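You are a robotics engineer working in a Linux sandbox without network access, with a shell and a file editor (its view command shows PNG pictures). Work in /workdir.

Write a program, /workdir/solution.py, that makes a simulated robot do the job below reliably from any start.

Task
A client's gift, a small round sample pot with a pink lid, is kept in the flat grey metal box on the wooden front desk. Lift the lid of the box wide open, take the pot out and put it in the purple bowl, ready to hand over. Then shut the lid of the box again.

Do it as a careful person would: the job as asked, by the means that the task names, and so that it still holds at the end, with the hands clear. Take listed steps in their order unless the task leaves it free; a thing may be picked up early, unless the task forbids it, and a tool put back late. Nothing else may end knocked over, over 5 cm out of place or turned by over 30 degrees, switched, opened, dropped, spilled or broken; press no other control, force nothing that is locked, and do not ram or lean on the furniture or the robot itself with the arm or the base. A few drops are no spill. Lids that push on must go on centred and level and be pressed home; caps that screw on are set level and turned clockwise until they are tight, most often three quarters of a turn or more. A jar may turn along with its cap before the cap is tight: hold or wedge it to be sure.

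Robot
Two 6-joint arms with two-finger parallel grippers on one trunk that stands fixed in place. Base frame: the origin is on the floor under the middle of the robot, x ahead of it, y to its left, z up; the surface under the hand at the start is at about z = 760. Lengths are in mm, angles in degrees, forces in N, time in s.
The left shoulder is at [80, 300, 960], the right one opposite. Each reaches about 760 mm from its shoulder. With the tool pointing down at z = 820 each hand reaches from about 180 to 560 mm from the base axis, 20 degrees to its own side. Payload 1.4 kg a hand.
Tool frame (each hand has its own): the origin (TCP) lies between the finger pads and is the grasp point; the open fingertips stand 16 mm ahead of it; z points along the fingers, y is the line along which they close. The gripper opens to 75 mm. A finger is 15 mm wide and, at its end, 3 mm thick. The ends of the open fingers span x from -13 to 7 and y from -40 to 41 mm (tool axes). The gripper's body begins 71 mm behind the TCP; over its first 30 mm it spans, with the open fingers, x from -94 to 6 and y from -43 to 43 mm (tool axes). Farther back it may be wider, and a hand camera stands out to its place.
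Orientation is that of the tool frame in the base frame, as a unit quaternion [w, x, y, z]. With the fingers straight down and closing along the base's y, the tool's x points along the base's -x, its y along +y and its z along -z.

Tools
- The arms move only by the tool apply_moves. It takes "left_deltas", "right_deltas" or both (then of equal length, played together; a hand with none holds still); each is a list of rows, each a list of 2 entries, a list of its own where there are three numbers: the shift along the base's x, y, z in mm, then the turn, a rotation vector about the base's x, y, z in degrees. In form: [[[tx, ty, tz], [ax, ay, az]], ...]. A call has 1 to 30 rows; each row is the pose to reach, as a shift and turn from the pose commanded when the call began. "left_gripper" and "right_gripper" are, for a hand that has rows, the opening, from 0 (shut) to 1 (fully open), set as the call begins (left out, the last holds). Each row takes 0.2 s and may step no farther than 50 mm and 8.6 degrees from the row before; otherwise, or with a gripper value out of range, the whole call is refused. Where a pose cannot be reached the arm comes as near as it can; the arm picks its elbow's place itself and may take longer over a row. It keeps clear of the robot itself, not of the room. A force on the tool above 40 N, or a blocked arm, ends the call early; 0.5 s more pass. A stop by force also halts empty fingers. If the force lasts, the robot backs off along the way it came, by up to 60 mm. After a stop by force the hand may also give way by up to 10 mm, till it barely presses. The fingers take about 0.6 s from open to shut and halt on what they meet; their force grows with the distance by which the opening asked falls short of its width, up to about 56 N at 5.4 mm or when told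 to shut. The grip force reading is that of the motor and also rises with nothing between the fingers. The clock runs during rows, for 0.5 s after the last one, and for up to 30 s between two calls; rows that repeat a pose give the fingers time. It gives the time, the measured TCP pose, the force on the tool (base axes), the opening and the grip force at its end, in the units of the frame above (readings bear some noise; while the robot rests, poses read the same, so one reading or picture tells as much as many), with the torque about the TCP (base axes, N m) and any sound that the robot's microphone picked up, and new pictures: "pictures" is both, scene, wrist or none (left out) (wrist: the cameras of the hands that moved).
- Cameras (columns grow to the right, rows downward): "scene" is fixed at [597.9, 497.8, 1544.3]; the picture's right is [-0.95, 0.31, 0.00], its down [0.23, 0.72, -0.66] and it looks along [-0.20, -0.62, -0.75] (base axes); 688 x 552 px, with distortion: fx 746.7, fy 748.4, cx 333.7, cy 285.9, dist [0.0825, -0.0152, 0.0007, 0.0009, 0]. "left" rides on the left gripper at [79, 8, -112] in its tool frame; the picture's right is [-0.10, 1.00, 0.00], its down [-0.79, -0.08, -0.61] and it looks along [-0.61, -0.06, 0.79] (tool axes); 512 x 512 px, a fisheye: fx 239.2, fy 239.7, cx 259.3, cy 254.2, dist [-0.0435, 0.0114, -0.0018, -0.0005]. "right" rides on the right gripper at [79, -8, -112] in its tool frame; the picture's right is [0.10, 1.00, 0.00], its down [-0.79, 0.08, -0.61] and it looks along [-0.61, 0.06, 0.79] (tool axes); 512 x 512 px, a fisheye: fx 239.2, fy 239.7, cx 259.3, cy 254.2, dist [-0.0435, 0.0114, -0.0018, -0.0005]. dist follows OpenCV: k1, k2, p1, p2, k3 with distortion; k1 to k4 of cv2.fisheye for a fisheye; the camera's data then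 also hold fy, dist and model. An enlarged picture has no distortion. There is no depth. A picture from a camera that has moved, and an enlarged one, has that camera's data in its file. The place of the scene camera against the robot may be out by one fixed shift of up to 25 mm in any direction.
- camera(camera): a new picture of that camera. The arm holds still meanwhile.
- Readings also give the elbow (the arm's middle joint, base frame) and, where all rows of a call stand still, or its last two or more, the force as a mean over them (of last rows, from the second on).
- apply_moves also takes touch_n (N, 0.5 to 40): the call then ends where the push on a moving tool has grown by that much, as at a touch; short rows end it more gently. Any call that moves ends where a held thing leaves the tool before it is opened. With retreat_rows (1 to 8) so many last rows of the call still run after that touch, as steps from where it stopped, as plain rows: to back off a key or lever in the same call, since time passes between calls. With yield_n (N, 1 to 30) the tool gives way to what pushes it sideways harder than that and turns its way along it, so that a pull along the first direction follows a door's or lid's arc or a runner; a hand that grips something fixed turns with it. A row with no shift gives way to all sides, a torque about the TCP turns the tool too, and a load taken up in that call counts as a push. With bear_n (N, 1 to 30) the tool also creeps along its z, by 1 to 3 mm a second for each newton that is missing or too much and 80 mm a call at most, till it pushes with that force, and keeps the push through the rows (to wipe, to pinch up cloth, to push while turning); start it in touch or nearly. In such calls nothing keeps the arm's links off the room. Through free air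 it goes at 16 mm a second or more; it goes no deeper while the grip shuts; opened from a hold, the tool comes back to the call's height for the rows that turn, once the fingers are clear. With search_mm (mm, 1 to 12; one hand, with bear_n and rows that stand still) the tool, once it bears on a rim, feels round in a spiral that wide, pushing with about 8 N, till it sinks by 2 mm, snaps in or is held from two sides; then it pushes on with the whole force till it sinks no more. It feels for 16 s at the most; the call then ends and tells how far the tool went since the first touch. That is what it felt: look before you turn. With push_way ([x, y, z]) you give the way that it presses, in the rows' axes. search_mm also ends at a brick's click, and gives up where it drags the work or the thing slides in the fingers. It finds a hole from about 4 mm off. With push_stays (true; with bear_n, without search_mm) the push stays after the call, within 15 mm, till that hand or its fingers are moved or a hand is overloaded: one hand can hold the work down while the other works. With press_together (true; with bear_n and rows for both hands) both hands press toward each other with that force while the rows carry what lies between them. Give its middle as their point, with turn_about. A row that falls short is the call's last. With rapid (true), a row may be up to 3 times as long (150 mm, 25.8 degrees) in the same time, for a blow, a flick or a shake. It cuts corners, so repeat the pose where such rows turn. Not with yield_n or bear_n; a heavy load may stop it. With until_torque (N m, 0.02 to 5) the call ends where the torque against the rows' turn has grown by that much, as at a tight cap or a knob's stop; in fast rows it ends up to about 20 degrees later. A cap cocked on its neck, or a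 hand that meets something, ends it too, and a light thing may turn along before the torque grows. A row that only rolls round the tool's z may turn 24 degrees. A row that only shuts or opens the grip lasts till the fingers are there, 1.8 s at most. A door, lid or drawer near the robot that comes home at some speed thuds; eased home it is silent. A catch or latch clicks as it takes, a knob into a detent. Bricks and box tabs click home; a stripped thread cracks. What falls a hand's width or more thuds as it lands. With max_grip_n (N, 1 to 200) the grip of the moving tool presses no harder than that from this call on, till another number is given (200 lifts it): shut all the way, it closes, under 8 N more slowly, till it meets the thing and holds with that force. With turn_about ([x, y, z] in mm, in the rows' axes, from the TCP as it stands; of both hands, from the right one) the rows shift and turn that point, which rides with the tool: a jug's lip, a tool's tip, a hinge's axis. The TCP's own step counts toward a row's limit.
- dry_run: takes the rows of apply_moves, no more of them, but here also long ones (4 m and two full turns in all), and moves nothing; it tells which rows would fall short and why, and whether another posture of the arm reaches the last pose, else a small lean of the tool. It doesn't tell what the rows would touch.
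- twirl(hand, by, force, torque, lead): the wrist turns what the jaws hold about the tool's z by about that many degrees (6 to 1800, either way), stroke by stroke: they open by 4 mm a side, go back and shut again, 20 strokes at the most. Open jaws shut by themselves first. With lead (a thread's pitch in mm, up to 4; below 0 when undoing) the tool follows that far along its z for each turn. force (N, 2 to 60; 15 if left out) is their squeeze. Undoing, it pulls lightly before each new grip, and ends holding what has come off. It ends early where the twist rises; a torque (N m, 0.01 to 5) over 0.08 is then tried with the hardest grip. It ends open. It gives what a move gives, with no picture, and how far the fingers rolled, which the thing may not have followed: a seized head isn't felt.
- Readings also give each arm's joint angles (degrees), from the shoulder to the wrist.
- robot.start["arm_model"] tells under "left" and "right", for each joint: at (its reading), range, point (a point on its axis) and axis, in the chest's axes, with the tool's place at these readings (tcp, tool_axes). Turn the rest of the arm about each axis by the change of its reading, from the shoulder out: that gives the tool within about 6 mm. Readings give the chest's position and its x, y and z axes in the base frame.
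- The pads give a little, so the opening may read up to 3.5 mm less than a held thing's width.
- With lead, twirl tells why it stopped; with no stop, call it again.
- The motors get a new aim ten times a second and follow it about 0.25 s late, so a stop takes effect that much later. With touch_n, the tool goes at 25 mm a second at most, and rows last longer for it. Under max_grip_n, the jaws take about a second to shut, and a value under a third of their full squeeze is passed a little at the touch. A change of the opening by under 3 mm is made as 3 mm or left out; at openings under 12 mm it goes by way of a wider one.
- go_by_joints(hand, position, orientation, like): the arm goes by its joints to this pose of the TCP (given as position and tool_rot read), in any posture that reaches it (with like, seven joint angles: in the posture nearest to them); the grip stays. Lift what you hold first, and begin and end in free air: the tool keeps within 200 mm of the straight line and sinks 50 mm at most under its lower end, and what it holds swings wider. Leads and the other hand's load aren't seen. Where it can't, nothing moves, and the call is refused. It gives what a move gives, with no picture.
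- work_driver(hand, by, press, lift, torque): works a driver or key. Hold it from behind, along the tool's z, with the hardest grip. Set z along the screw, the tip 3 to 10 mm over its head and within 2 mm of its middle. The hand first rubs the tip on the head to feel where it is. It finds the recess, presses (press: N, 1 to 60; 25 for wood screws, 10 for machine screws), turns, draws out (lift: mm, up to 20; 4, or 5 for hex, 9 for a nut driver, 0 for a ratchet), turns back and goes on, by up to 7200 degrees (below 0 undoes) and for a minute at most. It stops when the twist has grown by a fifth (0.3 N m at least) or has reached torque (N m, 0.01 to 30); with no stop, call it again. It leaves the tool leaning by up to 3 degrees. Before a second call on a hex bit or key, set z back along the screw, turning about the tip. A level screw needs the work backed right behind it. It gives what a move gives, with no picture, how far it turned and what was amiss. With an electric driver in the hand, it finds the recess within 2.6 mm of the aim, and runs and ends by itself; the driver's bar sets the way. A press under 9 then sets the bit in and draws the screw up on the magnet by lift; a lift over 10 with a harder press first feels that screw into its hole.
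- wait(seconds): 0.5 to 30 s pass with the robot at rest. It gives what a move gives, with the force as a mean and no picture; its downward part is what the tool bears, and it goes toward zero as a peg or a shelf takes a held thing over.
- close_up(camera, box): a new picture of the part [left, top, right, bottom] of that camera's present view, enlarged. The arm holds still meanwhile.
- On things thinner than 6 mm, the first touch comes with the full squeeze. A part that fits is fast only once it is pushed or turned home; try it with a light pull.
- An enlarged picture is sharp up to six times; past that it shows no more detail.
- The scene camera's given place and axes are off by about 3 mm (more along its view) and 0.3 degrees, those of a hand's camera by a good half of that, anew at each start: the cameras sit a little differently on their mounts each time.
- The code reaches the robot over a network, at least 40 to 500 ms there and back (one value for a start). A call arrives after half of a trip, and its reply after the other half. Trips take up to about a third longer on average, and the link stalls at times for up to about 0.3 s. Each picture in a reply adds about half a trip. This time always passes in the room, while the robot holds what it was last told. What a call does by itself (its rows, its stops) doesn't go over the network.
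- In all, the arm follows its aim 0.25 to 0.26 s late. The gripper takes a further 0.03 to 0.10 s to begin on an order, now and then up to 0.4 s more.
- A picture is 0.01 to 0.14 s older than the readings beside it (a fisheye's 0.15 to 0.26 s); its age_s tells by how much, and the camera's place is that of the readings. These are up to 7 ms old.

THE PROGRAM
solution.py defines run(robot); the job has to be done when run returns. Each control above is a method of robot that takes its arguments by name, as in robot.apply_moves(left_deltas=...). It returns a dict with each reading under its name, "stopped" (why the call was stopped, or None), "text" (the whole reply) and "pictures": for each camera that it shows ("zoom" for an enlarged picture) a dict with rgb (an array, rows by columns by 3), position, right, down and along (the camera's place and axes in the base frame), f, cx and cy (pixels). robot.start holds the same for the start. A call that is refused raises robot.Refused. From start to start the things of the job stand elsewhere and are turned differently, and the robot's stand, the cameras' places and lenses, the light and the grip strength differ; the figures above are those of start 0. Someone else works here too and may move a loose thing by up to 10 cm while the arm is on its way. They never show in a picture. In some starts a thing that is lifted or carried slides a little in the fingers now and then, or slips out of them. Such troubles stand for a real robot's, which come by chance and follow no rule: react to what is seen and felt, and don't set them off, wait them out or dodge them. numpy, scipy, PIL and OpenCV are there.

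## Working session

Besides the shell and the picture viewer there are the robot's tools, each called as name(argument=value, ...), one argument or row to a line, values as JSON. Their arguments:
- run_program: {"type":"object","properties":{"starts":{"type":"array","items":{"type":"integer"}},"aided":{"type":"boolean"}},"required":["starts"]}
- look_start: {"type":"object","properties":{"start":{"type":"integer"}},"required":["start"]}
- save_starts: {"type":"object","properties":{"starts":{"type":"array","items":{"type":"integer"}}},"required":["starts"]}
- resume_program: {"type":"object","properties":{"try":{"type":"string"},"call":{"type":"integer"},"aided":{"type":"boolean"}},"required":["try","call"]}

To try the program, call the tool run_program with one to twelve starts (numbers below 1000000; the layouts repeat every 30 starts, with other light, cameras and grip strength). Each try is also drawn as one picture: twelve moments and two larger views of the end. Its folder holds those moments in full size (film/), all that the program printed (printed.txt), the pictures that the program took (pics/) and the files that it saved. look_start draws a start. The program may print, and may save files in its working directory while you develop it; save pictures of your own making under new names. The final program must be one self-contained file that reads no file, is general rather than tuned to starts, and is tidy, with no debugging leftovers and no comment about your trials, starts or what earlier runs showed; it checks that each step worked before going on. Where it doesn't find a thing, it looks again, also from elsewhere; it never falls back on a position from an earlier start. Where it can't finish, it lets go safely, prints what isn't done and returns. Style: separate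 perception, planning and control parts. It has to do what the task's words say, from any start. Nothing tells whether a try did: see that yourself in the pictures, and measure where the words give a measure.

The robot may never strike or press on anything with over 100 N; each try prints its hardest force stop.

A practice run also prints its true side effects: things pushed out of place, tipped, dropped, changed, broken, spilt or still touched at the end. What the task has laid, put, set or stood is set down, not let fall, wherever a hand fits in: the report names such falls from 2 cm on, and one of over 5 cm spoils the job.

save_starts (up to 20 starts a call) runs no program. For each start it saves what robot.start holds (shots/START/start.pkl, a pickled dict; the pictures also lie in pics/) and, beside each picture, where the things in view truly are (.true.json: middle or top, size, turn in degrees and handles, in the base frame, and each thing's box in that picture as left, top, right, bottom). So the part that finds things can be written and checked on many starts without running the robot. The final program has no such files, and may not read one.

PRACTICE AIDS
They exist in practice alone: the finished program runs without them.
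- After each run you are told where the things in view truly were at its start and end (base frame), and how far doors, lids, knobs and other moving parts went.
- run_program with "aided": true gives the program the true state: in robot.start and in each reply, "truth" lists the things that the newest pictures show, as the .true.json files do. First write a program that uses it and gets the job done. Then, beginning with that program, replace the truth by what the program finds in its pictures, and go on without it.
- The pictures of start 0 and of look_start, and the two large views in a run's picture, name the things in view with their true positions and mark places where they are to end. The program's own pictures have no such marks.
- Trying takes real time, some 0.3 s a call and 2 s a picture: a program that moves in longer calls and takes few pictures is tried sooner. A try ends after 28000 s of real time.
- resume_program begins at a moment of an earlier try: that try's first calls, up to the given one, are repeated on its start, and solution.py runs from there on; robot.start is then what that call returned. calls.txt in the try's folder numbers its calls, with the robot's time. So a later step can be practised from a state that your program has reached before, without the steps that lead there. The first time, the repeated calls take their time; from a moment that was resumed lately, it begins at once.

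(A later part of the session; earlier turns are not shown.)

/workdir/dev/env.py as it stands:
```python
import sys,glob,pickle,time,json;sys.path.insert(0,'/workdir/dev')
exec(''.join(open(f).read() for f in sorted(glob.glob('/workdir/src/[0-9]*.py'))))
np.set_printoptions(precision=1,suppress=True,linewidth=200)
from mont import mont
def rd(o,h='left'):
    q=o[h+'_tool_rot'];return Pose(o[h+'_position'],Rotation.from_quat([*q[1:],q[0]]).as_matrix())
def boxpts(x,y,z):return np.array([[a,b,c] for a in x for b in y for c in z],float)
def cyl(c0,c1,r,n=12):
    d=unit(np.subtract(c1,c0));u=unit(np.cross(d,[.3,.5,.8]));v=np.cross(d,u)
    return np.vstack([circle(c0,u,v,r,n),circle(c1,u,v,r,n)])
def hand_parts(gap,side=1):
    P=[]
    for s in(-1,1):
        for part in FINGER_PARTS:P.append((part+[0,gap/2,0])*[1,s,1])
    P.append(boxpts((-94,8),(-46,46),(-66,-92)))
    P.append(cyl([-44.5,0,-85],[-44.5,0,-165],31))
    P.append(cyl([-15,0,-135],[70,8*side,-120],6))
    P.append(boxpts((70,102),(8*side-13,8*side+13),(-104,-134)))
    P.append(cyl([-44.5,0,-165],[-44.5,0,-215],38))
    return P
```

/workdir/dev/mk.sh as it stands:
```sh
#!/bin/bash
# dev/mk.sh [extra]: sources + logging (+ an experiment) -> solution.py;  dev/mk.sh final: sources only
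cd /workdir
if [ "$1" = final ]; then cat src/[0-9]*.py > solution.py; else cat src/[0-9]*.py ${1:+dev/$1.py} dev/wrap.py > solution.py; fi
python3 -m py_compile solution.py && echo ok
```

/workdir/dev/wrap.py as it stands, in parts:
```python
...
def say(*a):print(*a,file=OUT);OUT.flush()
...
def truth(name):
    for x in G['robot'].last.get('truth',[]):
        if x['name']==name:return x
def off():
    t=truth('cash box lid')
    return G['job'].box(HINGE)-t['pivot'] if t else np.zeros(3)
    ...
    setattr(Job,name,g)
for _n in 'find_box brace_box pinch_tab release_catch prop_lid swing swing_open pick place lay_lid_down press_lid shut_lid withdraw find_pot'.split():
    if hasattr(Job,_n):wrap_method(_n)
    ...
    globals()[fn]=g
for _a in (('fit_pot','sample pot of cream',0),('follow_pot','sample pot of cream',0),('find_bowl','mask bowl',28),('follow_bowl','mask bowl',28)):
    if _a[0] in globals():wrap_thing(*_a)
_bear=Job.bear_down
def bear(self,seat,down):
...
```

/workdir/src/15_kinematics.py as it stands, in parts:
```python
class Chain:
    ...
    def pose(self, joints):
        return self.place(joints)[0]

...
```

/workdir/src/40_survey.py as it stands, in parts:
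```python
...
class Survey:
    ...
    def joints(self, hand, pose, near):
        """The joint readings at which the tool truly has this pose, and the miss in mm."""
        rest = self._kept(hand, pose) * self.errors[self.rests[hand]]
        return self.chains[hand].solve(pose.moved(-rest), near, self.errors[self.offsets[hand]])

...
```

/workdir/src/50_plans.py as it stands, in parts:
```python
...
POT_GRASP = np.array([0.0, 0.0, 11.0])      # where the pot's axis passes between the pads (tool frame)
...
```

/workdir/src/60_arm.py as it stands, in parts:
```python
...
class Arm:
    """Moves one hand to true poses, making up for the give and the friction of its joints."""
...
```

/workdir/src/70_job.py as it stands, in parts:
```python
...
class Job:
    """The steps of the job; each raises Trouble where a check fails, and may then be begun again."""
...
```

```bash
cd /workdir && cat src/25_edges* src/30_box*
```

```text
# ----------------------------------------------------------------------------
# Perception: matching the edges of a known shape to a picture
# ----------------------------------------------------------------------------

STEP, DARK_LINE, LIGHT_LINE, GREY_INSIDE, PINK_INSIDE = range(5)      # how an edge shows


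def saturate(contrast):
    return contrast / (contrast + 0.2)


class Edges:
    """Points along the edges of a shape, with their tangents and kinds.

    An outline runs so that the inside lies to its right in the picture."""

    def __init__(self):
        self.points, self.tangents, self.kinds = np.zeros((0, 3)), np.zeros((0, 3)), np.zeros(0, int)

    def add(self, points, tangents, kind, keep=slice(None)):
        self.points = np.vstack([self.points, points[keep]])
        self.tangents = np.vstack([self.tangents, tangents[keep]])
        self.kinds = np.r_[self.kinds, np.full(len(points[keep]), kind)]

    def pixels(self, view, cameras):
        """Pixels and outward pixel normals of the edges for each of several camera poses."""
        p, R = np.array([c.p for c in cameras]), np.array([c.R for c in cameras])
        uv = view.project((self.points - p[:, None]) @ R)
        along = unit(view.project((self.points + self.tangents - p[:, None]) @ R) - uv)
        return uv, np.stack([along[..., 1], -along[..., 0]], axis=-1)

    def contrast(self, view, uv, normals, scale):
        """How strongly the picture shows each edge at uv."""
        colour = view.colour if scale <= 1 else view.blurred(scale)
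        change = sample(colour, uv + scale * normals) - sample(colour, uv - scale * normals)
        step = np.linalg.norm(change, axis=-1)
        light = np.ascontiguousarray(colour[..., 0])
        sides = [sample(light, uv + way * 1.7 * scale * normals) - sample(light, uv) for way in (-1, 1)]
        line_gain = 2.5 * scale if scale <= 2 else 0.0        # a thin line is lost in the blur
        return np.maximum(0, np.choose(self.kinds, [
            step,
            line_gain * np.minimum(*sides),
            -line_gain * np.maximum(*sides),
            0.5 * step + 0.7 * np.maximum(change[..., 1] + change[..., 2], -0.5 * step),
            0.5 * step + 0.7 * np.maximum(change[..., 2] - change[..., 1], -0.5 * step)]))

    def nearest(self, view, uv, normals, reach):
        """For each edge: how far along its normal the picture shows it, how clearly, and if it is in sight."""
        offsets = np.arange(-reach - 1.5, reach + 1.51, 0.25)[:, None]
        probes = uv + offsets[..., None] * normals
        contrast = self.contrast(view, probes, normals, 1)
        clear = saturate(contrast)
        peak = np.argmax(clear * np.exp(-0.3 * (offsets / reach) ** 2) * (np.abs(offsets) <= reach), axis=0)
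        # A step in the logarithm peaks on its dark side; weighing by brightness finds its middle.
        is_line = np.isin(self.kinds, (DARK_LINE, LIGHT_LINE))
        weights = (contrast * np.exp(sample(view.light, probes) * ~is_line)) ** 4 + 1e-12
        miss = offsets[peak, 0]
        for _ in range(2):
            near = weights * (np.abs(offsets - miss) <= 1.5)
            miss = (near * offsets).sum(axis=0) / near.sum(axis=0)
        miss += view.bleed * (self.kinds == GREY_INSIDE)
        shown = view.shows(uv + reach * normals) & view.shows(uv - reach * normals)
        clear = clear[peak, np.arange(len(peak))]
        return miss, clear * (shown & (clear > 0.22) & (np.abs(miss) < reach)), shown

    def scores(self, view, cameras, scale):
        """The mean response for each camera pose; what is out of sight counts as middling."""
        uv, normals = self.pixels(view, cameras)
        return np.where(view.shows(uv), saturate(self.contrast(view, uv, normals, scale)), 0.3).mean(axis=1)


def outline(corners, eye, spacing):
    """Points and tangents along the outline of a convex solid as seen from `eye`."""
    along = unit(unit(corners - eye).mean(axis=0))
    across = unit(np.cross(along, [0.1, 1.0, 0.2]))
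    seen = (corners - eye) @ np.array([across, np.cross(along, across), along]).T
    order = ConvexHull(seen[:, :2] / np.maximum(seen[:, 2:], 1.0)).vertices
    return resample(corners[np.r_[order, order[0]]], spacing)


def in_line_with(corners, eye, points, reach=0.98):
    """For which points the line of sight meets a convex solid, up to `reach` times their distance."""
    planes = ConvexHull(corners).equations
    start = planes[:, :3] @ eye + planes[:, 3] + 1.0
    rate = (points - eye) @ planes[:, :3].T
    crossing = -start / np.where(np.abs(rate) < 1e-9, 1e-9, rate)
    enter = np.where(rate < 0, crossing, 0).max(axis=1)
    return enter < np.where(rate >= 0, crossing, reach).min(axis=1, initial=reach)


Match = namedtuple("Match", "step cov share merit")
SEARCH_ROUNDS = (((5, 900), (4, 400), (3, 300), (3, 200), (2, 200), (2, 200), (1.4, 200)),      # blur, tries
                 ((3, 1500), (2, 1000), (2, 500), (2, 300), (2, 200), (1.4, 200)))


def search(view, shape, place, spread, seed):
    """Random search for the step at which a shape's edges fit the picture best.

    `place(step)` gives the camera's pose in the shape's frame, and `shape(eye, coarseness)` the edges
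    that show from there. `spread` is the covariance of the step."""
    random = np.random.default_rng(seed)
    steps, weights = np.linalg.cholesky(spread), np.linspace(1, 0.05, 20) / 10.5
    mean, root = np.zeros(6), np.eye(6)
    for scale, count in SEARCH_ROUNDS[seed % len(SEARCH_ROUNDS)]:
        tries = mean + random.standard_normal((count, 6)) @ root.T
        tries[0] = mean
        scores = shape(place(steps @ mean).p, 1.8).scores(view, [place(steps @ t) for t in tries], scale)
        best = tries[np.argsort(0.002 * (tries ** 2).sum(axis=1) - scores)[:len(weights)]]
        mean = weights @ best
        root = np.linalg.cholesky(0.85 * np.cov(best.T) + 0.15 * root @ root.T + 1e-4 * np.eye(6))
    return steps @ mean


def refine(view, shape, place, spread, step):
    """Pulls the edges onto those of the picture; `share` tells how many of them are met."""
    stiffness = np.linalg.inv(spread)
    for reach in (5.0, 4.0, 3.0, 2.0, 2.0):
        edges = shape(place(step).p, 1.0)
        uv, normals = edges.pixels(view, [place(step)] + [place(step + 0.1 * e) for e in np.eye(6)])
        slopes = np.sum((uv[1:] - uv[0]) * normals[0], axis=-1).T / 0.1
        miss, clear, shown = edges.nearest(view, uv[0], normals[0], reach)
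        change = np.zeros(6)
        for _ in range(6):
            weights = 0.5 * clear / (1 + ((miss - slopes @ change) / (0.3 * reach)) ** 2)
            normal = slopes.T @ (weights[:, None] * slopes) + stiffness
            change = np.linalg.solve(normal, slopes.T @ (weights * miss) - stiffness @ step)
        step = step + change
    met = (clear > 0) & (np.abs(miss - slopes @ change) < 1.3)
    share = met.sum() / max(shown.sum(), 0.3 * len(shown))
    return Match(step, np.linalg.inv(normal), share, edges.scores(view, [place(step)], 1.4)[0] + 0.3 * share)


def match(view, shape, place, spread, tries=4):
    """The best of several searches, each refined."""
    found = [refine(view, shape, place, spread, search(view, shape, place, spread, seed)) for seed in range(tries)]
    return max(found, key=lambda m: m.merit)


def match_thing(view, camera, shape, guess, spread, tries=2):
    """The pose of a thing that lies near `guess`, and the match that gave it."""
    found = match(view, shape, lambda step: guess.moved(step).inverse() * camera, spread, tries)
    return guess.moved(found.step), found


def mount_error(view):
    """How far the camera sits off its given place on the tool, from where it sees the open fingertips."""
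    def fingertips(eye, coarseness):
        edges = Edges()
        for side in (-1, 1):
            points, tangents = outline((FINGER_PARTS[0] + [0, view.gap / 2, 0]) * [1, side, 1], eye, coarseness)
            edges.add(points, tangents, STEP, points[:, 2] > -6)
        return edges

    view.free[:] = 1
    found = match(view, fingertips, view.mount.moved, np.diag(np.array([2, 2, 2, 0.1, 0.1, 0.1]) ** 2), tries=2)
    return found.step[:3] if found.share > 0.8 and np.linalg.norm(found.step[:3]) < 7 else np.zeros(3)


def spots(view, camera, feature, corners, height, radius, count):
    """Round patches of about this radius on a level plane in which `feature` stands out, best first."""
    pitch = radius / 8.0
    xs, ys = (np.arange(low, high, pitch) for low, high in np.sort(corners, axis=0).T[:2])
    grid = np.stack(np.meshgrid(xs, ys, [height], indexing="ij"), axis=-1)[:, :, 0]
    uv = view.project(camera.inverse()(grid))
    plan = sample(feature, uv)
    middle, edge = cv2.GaussianBlur(plan, (0, 0), 3.0), cv2.GaussianBlur(plan, (0, 0), 1.5)
    around = [shift_image(edge, offset, order=1, mode="nearest") for offset in circle([0, 0], [1, 0], [0, 1], 12, 10)]
    standing = (middle - np.sort(around, axis=0)[-3]) * view.shows(uv)
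    peaks = np.argwhere((standing == cv2.dilate(standing, np.ones((13, 13), np.uint8))) & (standing > 0.04))
    return [grid[i, j] for i, j in sorted(peaks, key=lambda at: -standing[tuple(at)])[:count]]


# ----------------------------------------------------------------------------
# Perception: the box
# ----------------------------------------------------------------------------
# Box frame: origin on the desk under the middle, x from the lock toward the hinge, z up.

BOX_DEPTH, BOX_WIDTH, BOX_CORNER = 83.4, 125.0, 7.3      # half sizes at the seam; corner radius
SEAM_Z, LID_TOP = 53.3, 82.0
HINGE = np.array([85.0, 0.0, 54.0])
WIDE_OPEN = 105.0
LOCK, LOCK_RADIUS = np.array([-83.8, 0.0, 29.8]), 11.0
HANDLE = np.array([[0, -54, 82.5], [0, -46, 84.8], [0, 46, 84.8], [0, 54, 82.5]], float)


def ring(height, inset):
    """A closed, rounded rectangle round the box, anticlockwise from above."""
    points = []
    for quarter, (sx, sy) in enumerate(((1, 1), (-1, 1), (-1, -1), (1, -1))):
        a = (quarter + np.linspace(0, 1, 4)) * np.pi / 2
        points.append(np.c_[sx * (BOX_DEPTH - inset - BOX_CORNER) + BOX_CORNER * np.cos(a),
                            sy * (BOX_WIDTH - inset - BOX_CORNER) + BOX_CORNER * np.sin(a),
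                            np.full(4, height)])
    points = np.vstack(points)
    return np.vstack([points, points[:1]])


SEAM, RIM, LID_RIM, SHOULDER = ring(SEAM_Z, 0.0), ring(52.6, 1.0), ring(54.0, 0.4), ring(74.7, 0.9)
BODY = np.vstack([ring(0.5, 7.5), ring(52.6, 0.0)])
LID = np.vstack([LID_RIM, SHOULDER, ring(79.2, 7.5), ring(LID_TOP, 13.0)])


def lid_pose(angle):
    """Takes points of the shut lid to where they are when it is open by `angle`."""
    R = turn([0, angle, 0])
    return Pose(HINGE - R @ HINGE, R)


def near_side(line, eye, spacing):
    """Points and tangents of a ring, and which of them lie on walls that face the eye."""
    points, tangents = resample(line, spacing)
    return points, tangents, np.sum(np.cross(tangents, [0, 0, 1]) * unit(eye - points), axis=1) > 0.2


def add_lock(edges, eye):
    if unit(eye - LOCK)[0] < -0.35:
        rim = circle(LOCK, [0, 1, 0], [0, 0, 1], LOCK_RADIUS, 24)
        points, tangents = resample(np.vstack([rim, rim[:1]]), 2.5)
        edges.add(points, tangents, STEP, points[:, 2] < LOCK[2] + 3)
        edges.add(*resample([LOCK - [0.5, 0, 3.5], LOCK - [0.5, 0, -3.5]], 1.5), DARK_LINE)


def shut_box(eye, coarseness):
    edges, spacing = Edges(), 5.0 * coarseness
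    add_lock(edges, eye)
    edges.add(*outline(np.vstack([BODY, LID]), eye, spacing), GREY_INSIDE)
    for line, kind, step in ((SEAM, DARK_LINE, spacing / 2), (SHOULDER, STEP, spacing)):
        points, tangents, near = near_side(line, eye, step)
        edges.add(points, tangents, kind, near)
    if eye[2] > 100:
        edges.add(*resample(HANDLE, spacing), DARK_LINE)
    return edges


def open_box(angle, body=True):
    """The shape of the box with its lid open by `angle`, or of that lid alone."""
    swing = lid_pose(angle)
    lid = swing(LID)

    def shape(eye, coarseness):
        edges, spacing = Edges(), 5.0 * coarseness
        if body:
            add_lock(edges, eye)
            points, tangents = outline(BODY, eye, spacing)
            edges.add(points, tangents, GREY_INSIDE, ~in_line_with(lid, eye, points, 9.0))
            points, tangents, near = near_side(RIM, eye, spacing / 2)
            edges.add(points, tangents, LIGHT_LINE, near & ~in_line_with(lid, eye, points))
        points, tangents = outline(lid, eye, spacing)
        edges.add(points, tangents, GREY_INSIDE, ~in_line_with(BODY, eye, points, 9.0))
        lid_eye = swing.inverse()(eye)
        for line, shows in ((LID_RIM, lid_eye[2] < SEAM_Z), (SHOULDER, lid_eye[2] > 85)):
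            points, tangents, near = near_side(line, lid_eye, spacing)
            points = swing(points)
            edges.add(points, tangents @ swing.R.T, STEP, near & shows & ~in_line_with(BODY, eye, points))
        return edges

    return shape


def box_shape(angle):
    return open_box(angle) if angle > 0 else shut_box


def lid_angle(view, camera, low, high):
    """The angle in a range at which the lid's edges fit the picture best."""
    angles = np.arange(low, high + 0.1, 1.0)
    scores = [open_box(angle, body=False)(camera.p, 1.0).scores(view, [camera], 2)[0] for angle in angles]
    return angles[np.argmax(scores)]


def level_pose(pose):
    """The nearest pose that stands flat on the desk."""
    return Pose([pose.p[0], pose.p[1], DESK_Z], turn([0, 0, rotvec_of(pose.R)[2]]))


def search_desk(view, camera, angle):
    """Looks for the box all over the desk in front of the camera; gives its pose and the match."""
    shape, random, cells = box_shape(angle), np.random.default_rng(0), []
    for x in range(370, 700, 60):
        for y in range(-130, 360, 60):
            cell = Pose([x, y, DESK_Z])
            steps = random.uniform(-1, 1, (400, 6)) * [30, 30, 8, 0, 0, 20]
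            edges = shape(cell.inverse()(camera.p), 2.5)
            scores = edges.scores(view, [cell.moved(step).inverse() * camera for step in steps], 6)
            cells.append((scores.max(), cell.moved(steps[np.argmax(scores)])))
    spread = np.diag(np.array([12, 12, 10, 2.5, 2.5, 5]) ** 2)
    found = [match_thing(view, camera, shape, guess, spread) for _, guess in sorted(cells, key=lambda c: -c[0])[:4]]
    pose, best = max(found, key=lambda f: f[1].merit)
    return level_pose(pose), best
```

```bash
cd /workdir && cat src/35_things* src/40_survey*; cat dev/rp.py
```

```text
# ----------------------------------------------------------------------------
# Perception: the pot and the bowl
# ----------------------------------------------------------------------------
# Pot frame: origin in the middle, z toward the lid. Bowl frame: origin on the desk under the middle.

POT_RADIUS, POT_HALF_HEIGHT, POT_LID_HEIGHT = 15.0, 9.2, 7.8
BOWL_RADIUS, BOWL_HEIGHT, BOWL_FLOOR = 50.5, 55.5, 3.5


def hoop(height, radius):
    """A closed, level circle, anticlockwise from above."""
    points = circle([0, 0, height], [1, 0, 0], [0, 1, 0], radius, 36)
    return np.vstack([points, points[:1]])


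POT_TOP = hoop(POT_HALF_HEIGHT - 0.5, POT_RADIUS - 0.3)
POT_LID = np.vstack([hoop(POT_HALF_HEIGHT, POT_RADIUS - 1.0), hoop(POT_HALF_HEIGHT - 1.0, POT_RADIUS),
                     hoop(POT_HALF_HEIGHT - POT_LID_HEIGHT, POT_RADIUS)])
POT_BODY = np.vstack([hoop(POT_HALF_HEIGHT - POT_LID_HEIGHT, POT_RADIUS - 0.5),
                      hoop(-POT_HALF_HEIGHT, POT_RADIUS - 0.5)])
BOWL_PROFILE = ((BOWL_HEIGHT, BOWL_RADIUS), (43.0, 47.0), (30.0, 43.0), (12.0, 34.0), (0.5, 24.0))
BOWL_RIM = hoop(BOWL_HEIGHT, BOWL_RADIUS)
BOWL = np.vstack([hoop(*level) for level in BOWL_PROFILE])


def pot_shape(lid_edge):
    """The shape of the pot against a ground on which its lid's outline is of this kind."""
    def shape(eye, coarseness):
        edges, spacing = Edges(), 1.0 * coarseness
        lid, body = outline(POT_LID, eye, spacing), outline(POT_BODY, eye, 1.5 * spacing)
        if eye[2] > POT_HALF_HEIGHT - POT_LID_HEIGHT:
            edges.add(*lid, lid_edge)
            edges.add(*body, STEP, ~in_line_with(POT_LID * [1.1, 1.1, 1] + [0, 0, -0.5], eye, body[0], 9.0))
            points, tangents, near = near_side(POT_TOP, eye, 2 * spacing)
            edges.add(points, tangents, STEP, near)
        else:
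            edges.add(*lid, lid_edge, ~in_line_with(POT_BODY * [1.06, 1.06, 1], eye, lid[0]))
            edges.add(*body, STEP)
        return edges

    return shape


def bowl_shape(eye, coarseness):
    edges = Edges()
    edges.add(*outline(BOWL, eye, 3.0 * coarseness), PINK_INSIDE)
    points, tangents = resample(BOWL_RIM, 5.0 * coarseness)
    edges.add(points, tangents, STEP, in_line_with(BOWL, eye, points + [0, 0, 1], 9.0))
    return edges


def pinkness(view, camera, points):
    """How far toward pink and purple, and away from the colour of wood, these points of the room look."""
    uv = view.project(camera.inverse()(points))
    shown = view.shows(uv)
    return np.median(sample(view.red - view.yellow, uv)[shown]) if shown.any() else 0.0


# Where to look for the pot: two corners, the height of its top, how high above the desk its middle may be,
# and whether the ground is pinker than the pot itself.
Region = namedtuple("Region", "corners height ceiling purple")


def pot_spots(view, camera, region):
    """Places that may be the pot: small, round, pale, and of another colour than the ground."""
    feature = 0.25 * view.light + (0.7 * view.red - view.yellow) * (-1 if region.purple else 1)
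    return spots(view, camera, feature, region.corners, DESK_Z + region.height, POT_RADIUS, 4)


def along_sight(camera, point, across, along, tilt):
    """The covariance of a pose that is known better across the line of sight than along it."""
    sight = unit(point - camera.p)
    spread = np.diag([across ** 2] * 3 + [tilt ** 2] * 3)
    spread[:3, :3] += along ** 2 * np.outer(sight, sight)
    return spread


def fit_pot(view, camera, top, region):
    """The pot in an enlarged picture, with its upper side near `top`, however it lies; or None."""
    shape, spread = pot_shape(STEP if region.purple else PINK_INSIDE), along_sight(camera, top, 4.0, 18.0, 12.0)
    upright = [(np.eye(3), POT_HALF_HEIGHT - 2)]
    tumbled = [(turn([180, 0, 0]), 3.0)] + [(turn([0, 0, a]) @ turn([0, 90, 0]), 3.0) for a in range(0, 360, 45)]
    found = []
    for ways, tries in ((upright, 3), (tumbled, 1)):
        found += [match_thing(view, camera, shape, Pose(top - drop * UP, R), spread, tries) for R, drop in ways]
        pot, best = max(found, key=lambda f: f[1].merit)
        if best.share > 0.8:
            break
    return pot if best.share > 0.6 and -8 < pot.p[2] - DESK_Z < region.ceiling else None


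def follow_pot(view, camera, pot, leeway):
    """The pot in an enlarged picture, within about `leeway` of a pose at which it was seen before; or None."""
    spread = along_sight(camera, pot.p, leeway, leeway + 1, leeway + 2)
    pot, found = match_thing(view, camera, pot_shape(PINK_INSIDE), pot, spread, 4)
    return pot if found.share > 0.6 else None


def is_purple(view, camera, bowl):
    return pinkness(view, camera, bowl(hoop(BOWL_HEIGHT, 25))) - pinkness(view, camera, bowl(hoop(30, 95))) > 0.5


def fit_bowl(view, camera):
    """The pose of the bowl in a picture, or None."""
    corners = [[250, -520], [750, 420]]
    spread = np.diag(np.array([10, 10, 7, 1.5, 1.5, 1]) ** 2)
    feature = np.clip(view.red - view.yellow, -1, 1) + 0.15 * view.light
    found = [match_thing(view, camera, bowl_shape, Pose([x, y, DESK_Z]), spread)
             for x, y, _ in spots(view, camera, feature, corners, DESK_Z + 45, BOWL_RADIUS, 3)]
    found = [(bowl, fit) for bowl, fit in found
             if fit.share > 0.6 and abs(bowl.p[2] - DESK_Z) < 25 and is_purple(view, camera, bowl)]
    return max(found, key=lambda f: f[1].merit)[0] if found else None


# ----------------------------------------------------------------------------
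# Perception: where the box and the hands truly are
# ----------------------------------------------------------------------------

class Survey:
    """A Kalman filter over the box's pose and the errors of both arms' readings.

    An arm's error is one offset for each joint, and a rest that holds only near the last look."""

    BOX_SPREAD = np.array([25.0, 25.0, 2.0, 0.1, 0.1, 6.0])
    OFFSET_SPREAD = np.array([0.8, 1.2, 1.2, 2.0, 2.0, 2.5])
    REST_SPREAD = np.array([4.0, 4.0, 4.0, 0.9, 0.9, 0.9])
    LOOK_SPREAD = np.array([0.7, 0.7, 0.7, 0.25, 0.25, 0.25])
    REST_RANGE = 350.0
    SLIDE = (30.0, 4.0)

    def __init__(self, chains):
        self.chains = chains
        self.offsets = {hand: slice(6 + 12 * i, 12 + 12 * i) for i, hand in enumerate(chains)}
        self.rests = {hand: slice(12 + 12 * i, 18 + 12 * i) for i, hand in enumerate(chains)}
        self.last_look = {hand: chain.tool for hand, chain in chains.items()}
        self.begin(Pose())

    def begin(self, box):
        """Starts afresh, with the box somewhere near this pose."""
        arms = np.tile(np.r_[self.OFFSET_SPREAD, self.REST_SPREAD], len(self.chains))
        self.box = box
        self.errors = np.zeros(6 + len(arms))
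        self.cov = np.diag(np.r_[self.BOX_SPREAD, arms] ** 2)

    def doubt_box(self, shift, yaw):
        """Allows for the box having slid on the desk."""
        self.cov[:6, :6] += np.diag(np.array([shift, shift, 0, 0, 0, yaw]) ** 2)

    def _kept(self, hand, pose):
        step = self.last_look[hand].step_to(pose) * [1, 1, 1, 3, 3, 3]
        return np.exp(-np.linalg.norm(step) / self.REST_RANGE)

    def tool(self, hand, joints):
        """The best guess of the tool's true pose at these joint readings."""
        pose = self.chains[hand].pose(joints + self.errors[self.offsets[hand]])
        return pose.moved(self._kept(hand, pose) * self.errors[self.rests[hand]])

    def joints(self, hand, pose, near):
        """The joint readings at which the tool truly has this pose, and the miss in mm."""
        rest = self._kept(hand, pose) * self.errors[self.rests[hand]]
        return self.chains[hand].solve(pose.moved(-rest), near, self.errors[self.offsets[hand]])

    def expect(self, hand, joints, mount):
        """The camera's expected pose in the box frame, and how it changes with the state."""
        rests = self.rests[hand]
        pose, jacobian = self.chains[hand].place(joints + self.errors[self.offsets[hand]])
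        kept = self._kept(hand, pose)
        self.last_look[hand] = pose
        self.errors[rests] *= kept
        self.cov[rests] *= kept
        self.cov[:, rests] *= kept
        self.cov[rests, rests] += np.diag((1 - kept ** 2) * self.REST_SPREAD ** 2)
        camera = pose.moved(self.errors[rests]) * mount
        slopes = np.zeros((6, len(self.errors)))
        slopes[:, :6] = -lever(camera.p - self.box.p)
        slopes[:, rests] = lever(camera.p - pose.p)
        slopes[:, self.offsets[hand]] = slopes[:, rests] @ jacobian
        return self.box.inverse() * camera, np.kron(np.eye(2), self.box.R.T) @ slopes

    def spread(self, slopes, shift=0.0, yaw=0.0):
        """The covariance of what `expect` gave, should the box also have slid by `shift` and `yaw`."""
        slid = slopes[:, :6] * [shift, shift, 0, 0, 0, yaw]
        return slopes @ self.cov @ slopes.T + slid @ slid.T + np.diag(self.LOOK_SPREAD ** 2)

    def learn(self, slopes, step, left_over):
        """Takes in that the camera was `step` from where expected, with covariance `left_over`."""
        spread = self.spread(slopes)
        gain = self.cov @ slopes.T @ np.linalg.inv(spread)
        self.errors += gain @ step
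        self.cov -= gain @ (spread - left_over) @ gain.T
        self.box = self.box.moved(self.errors[:6])
        self.errors[:6] = 0

    def sight_box(self, hand, joints, view, angle, unsure=0.0):
        """Learns from a picture of the box whose lid is open by `angle`, give or take `unsure`.

        Gives the lid's angle, or None if the box isn't seen."""
        guess, slopes = self.expect(hand, joints, view.mount)
        if unsure:
            angle = lid_angle(view, guess, max(angle - unsure, 1), angle + unsure)
        shape, spread = box_shape(angle), self.spread(slopes)
        found = match(view, shape, guess.moved, spread)
        if found.share < 0.68 or surprise(found.step, spread) > 3.5:
            slid = match(view, shape, guess.moved, self.spread(slopes, *self.SLIDE), tries=8)
            found = max(found, slid, key=lambda m: m.merit)
            if found.share < 0.6:
                return None
            if surprise(found.step, spread) > 4.5:
                self.doubt_box(*self.SLIDE)
            found = refine(view, shape, guess.moved, self.spread(slopes), found.step)
        self.learn(slopes, found.step, found.cov)
        return angle
# replay a logged run through the survey
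from env import *
def draw(view,edges,cam,sc=2):
    im=cv2.resize((255*(view.rgb[...,::-1]/255.)**.75).astype(np.uint8),None,fx=sc,fy=sc,interpolation=cv2.INTER_CUBIC)
    uv=view.project(cam.inverse()(edges.points));ok=view.shows(uv)
    for u,k,o in zip(uv,edges.kinds,ok):
        if o: cv2.circle(im,tuple(int(v) for v in (u+.5)*sc),1,[(255,255,0),(0,0,255),(255,0,255),(0,255,0),(0,255,255)][k],-1)
    return im
def T(o,name):
    for x in o.get('truth',[]):
        if x['name']==name:return x
ME={}
def load(run):
    f=glob.glob(f'/workdir/runs/{run}'+('' if 'start' in run else '*')+'/log.pkl')[0];s=int(f.split('start')[1].split('/')[0])
    L=pickle.load(open(f,'rb'));st=pickle.load(open(f'/workdir/shots/{s%30}/start.pkl','rb'))
    for i,o in enumerate(L):
        if 'call' not in o:o['call']=(i,'camera' if 'cmd' not in o and o['pictures'] else 'move',{'camera':o['hand']})
    for h in('left','right'):ME[h]=mount_error(View(st['pictures'][h],rd(st,h),st[h+'_finger_gap']))
    return L,st
def looks(L,chains):
    for o in L:
        if o['call'][1]!='camera':continue
        h=o['call'][2]['camera']
        if h=='scene':continue
        c=chains[h];q,_=c.solve(rd(o,h),np.array(o[h+'_joint angles'])[c.used])
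        yield o,h,q,View(o['pictures'][h],rd(o,h),o[h+'_finger_gap'],ME[h])
```

```bash
cd /workdir && python3 - <<'E'
s=open('dev/wrap.py').read()
s=s.replace("shut_lid withdraw find_pot'","shut_lid withdraw pot_in_box pot_on_desk pot_is_in_bowl set_down put_back swing_shut'")
s=s.replace("('find_bowl','mask bowl',28),('follow_bowl','mask bowl',28)","('fit_bowl','mask bowl',28)")
s=s.replace("_bear=Job.bear_down","""_grip=Arm.grip
def grip(self,gap,**k):
    t=truth('sample pot of cream');say('%4d   grip'%G['robot'].n,gap,'elbow %.0f'%self.joints[2],'axes z',self.pose.R[:,2]*10,'tip-pot',self.pose(POT_GRASP)-off()-t['centre'] if t else None);_grip(self,gap,**k)
Arm.grip=grip
_bear=Job.bear_down""")
open('dev/wrap.py','w').write(s)
E
dev/mk.sh
```

```text
ok
```

run_program(
  starts=[4,5,8,9],
  aided=true,
)

```text
start 4: the program ran to its end; ended at 297 s after 203 calls; force stops 0; side effects: none; picture: runs/028_start4/film.png
truly, at the start (base frame, mm): cash box lid middle [528.0, 121.0, 836.0], turned to -0.0 degrees (shut 0.0, open 105.0); mask bowl middle [467.0, -97.0, 788.0], turned 163.0 degrees; gift card middle [420.0, -310.0, 760.0], turned -100.0 degrees; body tape measure middle [416.0, 350.0, 768.0], turned -180.0 degrees; tube of hand cream middle [520.0, 350.0, 825.0], turned -100.0 degrees; cash box middle [530.0, 121.0, 786.0], turned -90.0 degrees; receipt printer feed button middle [649.0, -325.0, 891.0], slid to -0.0 (shut 0.0, open 2.0); card reader middle [534.0, 88.0, 804.0], turned 180.0 degrees; dust cloth middle [462.0, 548.0, 763.0], its own corners [[372.0, 660.0, 763.0], [349.0, 464.0, 764.0], [546.0, 440.0, 764.0], [569.0, 636.0, 764.0]], 100% lying open; front desk right top drawer middle [490.0, -450.0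, 621.0], slid to 0.0 (shut 0.0, open 343.0); receipt printer middle [720.0, -280.0, 824.0], turned -90.0 degrees; receipt printer paper lid middle [745.0, -280.0, 879.0], turned to -0.0 degrees (shut 0.0, open 95.0); aroma diffuser power switch middle [625.0, -546.0, 786.0], turned to -7.0 degrees (shut -7.0, open 7.0); aroma diffuser lid middle [703.0, -520.0, 879.0], turned to -0.0 degrees (shut 0.0, open 100.0); aroma diffuser middle [696.0, -520.0, 815.0], turned -90.0 degrees; tissue box middle [770.0, 320.0, 796.0], turned -88.0 degrees
truly, at the end (base frame, mm): cash box lid middle [529.0, 124.0, 836.0], turned to -0.0 degrees (shut 0.0, open 105.0); sample pot of cream middle [466.0, -99.0, 773.0], turned 162.0 degrees; mask bowl middle [467.0, -97.0, 788.0], turned 163.0 degrees; tube of hand cream middle [520.0, 350.0, 825.0], turned -100.0 degrees; body tape measure middle [416.0, 350.0, 768.0], turned -180.0 degrees; gift card middle [420.0, -310.0, 760.0], turned -100.0 degrees; receipt printer feed button middle [649.0, -325.0, 891.0], slid to -0.0 (shut 0.0, open 2.0); cash box middle [531.0, 124.0, 786.0], turned -91.0 degrees; dust cloth middle [462.0, 548.0, 763.0], its own corners [[372.0, 660.0, 763.0], [349.0, 464.0, 764.0], [546.0, 440.0, 764.0], [569.0, 636.0, 764.0]], 100% lying open; receipt printer paper lid middle [745.0, -280.0, 879.0], turned to -0.0 degrees (shut 0.0, open 95.0); receipt printer middle [720.0, -280.0, 824.0], turned -90.0 degrees; jar of night cream middle [746.0, 348.0, 1185.0], turned -75.0 degrees; jar of sugar scrub middle [748.0, 267.0, 1185.0], turned -74.0 degrees; tube of foot balm middle [733.0, -339.0, 1225.0], turned -85.0 degrees; aroma diffuser lid middle [703.0, -520.0, 879.0], turned to -0.0 degrees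 (shut 0.0, open 100.0); lid of the jar of night cream middle [746.0, 348.0, 1208.0], turned -75.0 degrees
truly, parts that move: cash box lid turns from 0 (shut) to 105 (open) degrees: -0 at the start, -0 to 105 on the way, -0 at the end; receipt printer feed button slides from 0 (shut) to 2 (open) mm: -0 at the start, -0 to -0 on the way, -0 at the end; front desk right top drawer slides from 0 (shut) to 343 (open) mm: 0 at the start, 0 to 0 on the way, 0 at the end; receipt printer paper lid turns from 0 (shut) to 95 (open) degrees: -0 at the start, -0 to -0 on the way, -0 at the end; aroma diffuser power switch turns from -7 (shut) to 7 (open) degrees: -7 at the start, -7 to -7 on the way, -7 at the end; aroma diffuser lid turns from 0 (shut) to 100 (open) degrees: -0 at the start, -0 to -0 on the way, -0 at the end; front desk left top drawer slides from 0 (shut) to 343 (open) mm: 0 at the start, 0 to 0 on the way, 0 at the end; card reader enter key slides from 0 (shut) to 2 (open) mm: -0 at the start, -0 to -0 on the way, -0 at the end

start 5: the program ran to its end; ended at 255 s after 188 calls; force stops 0; side effects: none; picture: runs/028_start5/film.png
truly, at the start (base frame, mm): cash box lid middle [528.0, 71.0, 836.0], turned to -0.0 degrees (shut 0.0, open 105.0); mask bowl middle [422.0, -177.0, 788.0], turned -180.0 degrees; body tape measure middle [416.0, 300.0, 768.0], turned -180.0 degrees; gift card middle [420.0, -360.0, 760.0], turned -100.0 degrees; tube of hand cream middle [520.0, 300.0, 825.0], turned -100.0 degrees; dust cloth middle [462.0, 498.0, 763.0], its own corners [[372.0, 610.0, 763.0], [349.0, 414.0, 764.0], [546.0, 390.0, 764.0], [569.0, 586.0, 764.0]], 100% lying open; receipt printer feed button middle [649.0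, -375.0, 891.0], slid to -0.0 (shut 0.0, open 2.0); cash box middle [530.0, 71.0, 786.0], turned -90.0 degrees; card reader middle [534.0, 38.0, 804.0], turned 180.0 degrees; receipt printer middle [720.0, -330.0, 824.0], turned -90.0 degrees; front desk right top drawer middle [490.0, -500.0, 621.0], slid to 0.0 (shut 0.0, open 343.0); receipt printer paper lid middle [745.0, -330.0, 879.0], turned to -0.0 degrees (shut 0.0, open 95.0); aroma diffuser power switch middle [625.0, -596.0, 786.0], turned to -7.0 degrees (shut -7.0, open 7.0); tissue box middle [770.0, 270.0, 796.0], turned -88.0 degrees; aroma diffuser lid middle [703.0, -570.0, 879.0], turned to -0.0 degrees (shut 0.0, open 100.0); aroma diffuser middle [696.0, -570.0, 815.0], turned -90.0 degrees
truly, at the end (base frame, mm): cash box lid middle [528.0, 73.0, 836.0], turned to -0.0 degrees (shut 0.0, open 105.0); sample pot of cream middle [420.0, -179.0, 773.0], turned 162.0 degrees; mask bowl middle [422.0, -177.0, 788.0], turned -180.0 degrees; tube of hand cream middle [520.0, 300.0, 825.0], turned -100.0 degrees; body tape measure middle [416.0, 300.0, 768.0], turned -180.0 degrees; gift card middle [420.0, -360.0, 760.0], turned -100.0 degrees; receipt printer feed button middle [649.0, -375.0, 891.0], slid to -0.0 (shut 0.0, open 2.0); dust cloth middle [462.0, 498.0, 763.0], its own corners [[372.0, 610.0, 763.0], [349.0, 414.0, 764.0], [546.0, 390.0, 764.0], [569.0, 586.0, 764.0]], 100% lying open; cash box middle [530.0, 73.0, 786.0], turned -90.0 degrees; receipt printer paper lid middle [745.0, -330.0, 879.0], turned to -0.0 degrees (shut 0.0, open 95.0); receipt printer middle [720.0, -330.0, 824.0], turned -90.0 degrees; tube of sun cream middle [732.0, -256.0, 1225.0], turned -92.0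 degrees; jar of night cream middle [746.0, 298.0, 1185.0], turned -75.0 degrees; jar of night cream middle [747.0, 378.0, 1185.0], turned -83.0 degrees; front desk left top drawer middle [490.0, 440.0, 621.0], slid to 0.0 (shut 0.0, open 343.0); tube of foot balm middle [733.0, -389.0, 1225.0], turned -85.0 degrees
truly, parts that move: cash box lid turns from 0 (shut) to 105 (open) degrees: -0 at the start, -0 to 105 on the way, -0 at the end; receipt printer feed button slides from 0 (shut) to 2 (open) mm: -0 at the start, -0 to -0 on the way, -0 at the end; front desk right top drawer slides from 0 (shut) to 343 (open) mm: 0 at the start, 0 to 0 on the way, 0 at the end; receipt printer paper lid turns from 0 (shut) to 95 (open) degrees: -0 at the start, -0 to -0 on the way, -0 at the end; aroma diffuser power switch turns from -7 (shut) to 7 (open) degrees: -7 at the start, -7 to -7 on the way, -7 at the end; aroma diffuser lid turns from 0 (shut) to 100 (open) degrees: -0 at the start, -0 to -0 on the way, -0 at the end; front desk left top drawer slides from 0 (shut) to 343 (open) mm: 0 at the start, 0 to 0 on the way, 0 at the end; card reader five key slides from 0 (shut) to 2 (open) mm: -0 at the start, -0 to -0 on the way, -0 at the end

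start 8: the program ran to its end; ended at 439 s after 311 calls; force stops 0; side effects: none; picture: runs/028_start8/film.png
truly, at the start (base frame, mm): cash box lid middle [478.0, 171.0, 836.0], turned to -0.0 degrees (shut 0.0, open 105.0); mask bowl middle [380.0, -139.0, 788.0], turned -57.0 degrees; gift card middle [370.0, -260.0, 760.0], turned -100.0 degrees; tube of hand cream middle [470.0, 400.0, 825.0], turned -100.0 degrees; body tape measure middle [366.0, 400.0, 768.0], turned -180.0 degrees; cash box middle [480.0, 171.0, 786.0], turned -90.0 degrees; receipt printer feed button middle [599.0, -275.0, 891.0], slid to -0.0 (shut 0.0, open 2.0); card reader middle [484.0, 138.0, 804.0], turned 180.0 degrees; aroma diffuser power switch middle [575.0, -496.0, 786.0], turned to -7.0 degrees (shut -7.0, open 7.0); front desk right top drawer middle [440.0, -400.0, 621.0], slid to 0.0 (shut 0.0, open 343.0); receipt printer middle [670.0, -230.0, 824.0], turned -90.0 degrees; receipt printer paper lid middle [695.0, -230.0, 879.0], turned to -0.0 degrees (shut 0.0, open 95.0); aroma diffuser lid middle [653.0, -470.0, 879.0], turned to -0.0 degrees (shut 0.0, open 100.0); aroma diffuser middle [646.0, -470.0, 815.0], turned -90.0 degrees; dust cloth middle [412.0, 598.0, 763.0], its own corners [[322.0, 710.0, 763.0], [299.0, 514.0, 764.0], [496.0, 490.0, 764.0], [519.0, 686.0, 764.0]], 100% lying open; tissue box middle [720.0, 370.0, 796.0], turned -88.0 degrees
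truly, at the end (base frame, mm): cash box lid middle [477.0, 175.0, 836.0], turned to -0.0 degrees (shut 0.0, open 105.0); sample pot of cream middle [466.0, 199.0, 806.0], turned -154.0 degrees; mask bowl middle [380.0, -139.0, 788.0], turned -57.0 degrees; tube of hand cream middle [470.0, 400.0, 825.0], turned -100.0 degrees; lid of the jar of sugar scrub middle [496.0, 261.0, 813.0], turned -173.0 degrees; receipt printer feed button middle [599.0, -275.0, 891.0], slid to -0.0 (shut 0.0, open 2.0); gift card middle [370.0, -260.0, 760.0], turned -100.0 degrees; body tape measure middle [366.0, 400.0, 768.0], turned -180.0 degrees; jar of sugar scrub middle [496.0, 260.0, 790.0], turned -173.0 degrees; card reader enter key middle [469.0, 217.0, 792.0], slid to -0.0 (shut 0.0, open 2.0); card reader cancel key middle [502.0, 216.0, 797.0], slid to -0.0 (shut 0.0, open 2.0); card reader five key middle [483.0, 184.0, 802.0], slid to -0.0 (shut 0.0, open 2.0); cash box middle [479.0, 175.0, 786.0], turned -91.0 degrees; card reader middle [482.0, 143.0, 799.0], turned 178.0 degrees; aroma diffuser lid middle [653.0, -470.0, 879.0], turned to -0.0 degrees (shut 0.0, open 100.0); receipt printer paper lid middle [695.0, -230.0, 879.0], turned to -0.0 degrees (shut 0.0, open 95.0)
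truly, parts that move: cash box lid turns from 0 (shut) to 105 (open) degrees: -0 at the start, -0 to 105 on the way, -0 at the end; receipt printer feed button slides from 0 (shut) to 2 (open) mm: -0 at the start, -0 to -0 on the way, -0 at the end; aroma diffuser power switch turns from -7 (shut) to 7 (open) degrees: -7 at the start, -7 to -7 on the way, -7 at the end; front desk right top drawer slides from 0 (shut) to 343 (open) mm: 0 at the start, 0 to 0 on the way, 0 at the end; receipt printer paper lid turns from 0 (shut) to 95 (open) degrees: -0 at the start, -0 to -0 on the way, -0 at the end; aroma diffuser lid turns from 0 (shut) to 100 (open) degrees: -0 at the start, -0 to -0 on the way, -0 at the end; front desk left top drawer slides from 0 (shut) to 343 (open) mm: 0 at the start, 0 to 0 on the way, 0 at the end; card reader five key slides from 0 (shut) to 2 (open) mm: -0 at the start, -0 to -0 on the way, -0 at the end
Trouble: the pot isn't where it was
Trouble: the pot isn't where it was
Trouble: the pot isn't where it was
Trouble: the fingers missed the pot
Trouble: the pot isn't where it was
Trouble: the pot isn't where it was
Not done: the pot isn't in the bowl.

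start 9: the program ran to its end; ended at 255 s after 185 calls; force stops 0; side effects: none; picture: runs/028_start9/film.png
truly, at the start (base frame, mm): cash box lid middle [478.0, 121.0, 836.0], turned to -0.0 degrees (shut 0.0, open 105.0); mask bowl middle [490.0, -210.0, 788.0], turned -16.0 degrees; tube of hand cream middle [470.0, 350.0, 825.0], turned -100.0 degrees; gift card middle [370.0, -310.0, 760.0], turned -100.0 degrees; body tape measure middle [366.0, 350.0, 768.0], turned -180.0 degrees; receipt printer feed button middle [599.0, -325.0, 891.0], slid to -0.0 (shut 0.0, open 2.0); cash box middle [480.0, 121.0, 786.0], turned -90.0 degrees; card reader middle [484.0, 88.0, 804.0], turned 180.0 degrees; dust cloth middle [412.0, 548.0, 763.0], its own corners [[322.0, 660.0, 763.0], [299.0, 464.0, 764.0], [496.0, 440.0, 764.0], [519.0, 636.0, 764.0]], 100% lying open; receipt printer middle [670.0, -280.0, 824.0], turned -90.0 degrees; receipt printer paper lid middle [695.0, -280.0, 879.0], turned to -0.0 degrees (shut 0.0, open 95.0); aroma diffuser power switch middle [575.0, -546.0, 786.0], turned to -7.0 degrees (shut -7.0, open 7.0); aroma diffuser lid middle [653.0, -520.0, 879.0], turned to -0.0 degrees (shut 0.0, open 100.0); tissue box middle [720.0, 320.0, 796.0], turned -88.0 degrees; aroma diffuser middle [646.0, -520.0, 815.0], turned -90.0 degrees; jar of sugar scrub middle [698.0, 267.0, 1185.0], turned -74.0 degrees
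truly, at the end (base frame, mm): cash box lid middle [478.0, 124.0, 836.0], turned to -0.0 degrees (shut 0.0, open 105.0); sample pot of cream middle [487.0, -211.0, 773.0], turned 142.0 degrees; mask bowl middle [490.0, -210.0, 788.0], turned -16.0 degrees; tube of hand cream middle [470.0, 350.0, 825.0], turned -100.0 degrees; body tape measure middle [366.0, 350.0, 768.0], turned -180.0 degrees; gift card middle [370.0, -310.0, 760.0], turned -100.0 degrees; receipt printer feed button middle [599.0, -325.0, 891.0], slid to -0.0 (shut 0.0, open 2.0); cash box middle [480.0, 124.0, 786.0], turned -91.0 degrees; dust cloth middle [412.0, 548.0, 763.0], its own corners [[322.0, 660.0, 763.0], [299.0, 464.0, 764.0], [496.0, 440.0, 764.0], [519.0, 636.0, 764.0]], 100% lying open; receipt printer paper lid middle [695.0, -280.0, 879.0], turned to -0.0 degrees (shut 0.0, open 95.0); receipt printer middle [670.0, -280.0, 824.0], turned -90.0 degrees; jar of night cream middle [696.0, 348.0, 1185.0], turned -75.0 degrees; jar of sugar scrub middle [698.0, 267.0, 1185.0], turned -74.0 degrees; tube of foot balm middle [683.0, -339.0, 1225.0], turned -85.0 degrees; aroma diffuser lid middle [653.0, -520.0, 879.0], turned to -0.0 degrees (shut 0.0, open 100.0); lid of the jar of night cream middle [696.0, 348.0, 1208.0], turned -75.0 degrees
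truly, parts that move: cash box lid turns from 0 (shut) to 105 (open) degrees: -0 at the start, -0 to 105 on the way, -0 at the end; receipt printer feed button slides from 0 (shut) to 2 (open) mm: -0 at the start, -0 to -0 on the way, -0 at the end; receipt printer paper lid turns from 0 (shut) to 95 (open) degrees: -0 at the start, -0 to -0 on the way, -0 at the end; aroma diffuser power switch turns from -7 (shut) to 7 (open) degrees: -7 at the start, -7 to -7 on the way, -7 at the end; aroma diffuser lid turns from 0 (shut) to 100 (open) degrees: -0 at the start, -0 to -0 on the way, -0 at the end; front desk right top drawer slides from 0 (shut) to 343 (open) mm: 0 at the start, 0 to 0 on the way, 0 at the end; front desk left top drawer slides from 0 (shut) to 343 (open) mm: 0 at the start, 0 to 0 on the way, 0 at the end; card reader five key slides from 0 (shut) to 2 (open) mm: -0 at the start, -0 to -0 on the way, -0 at the end
```

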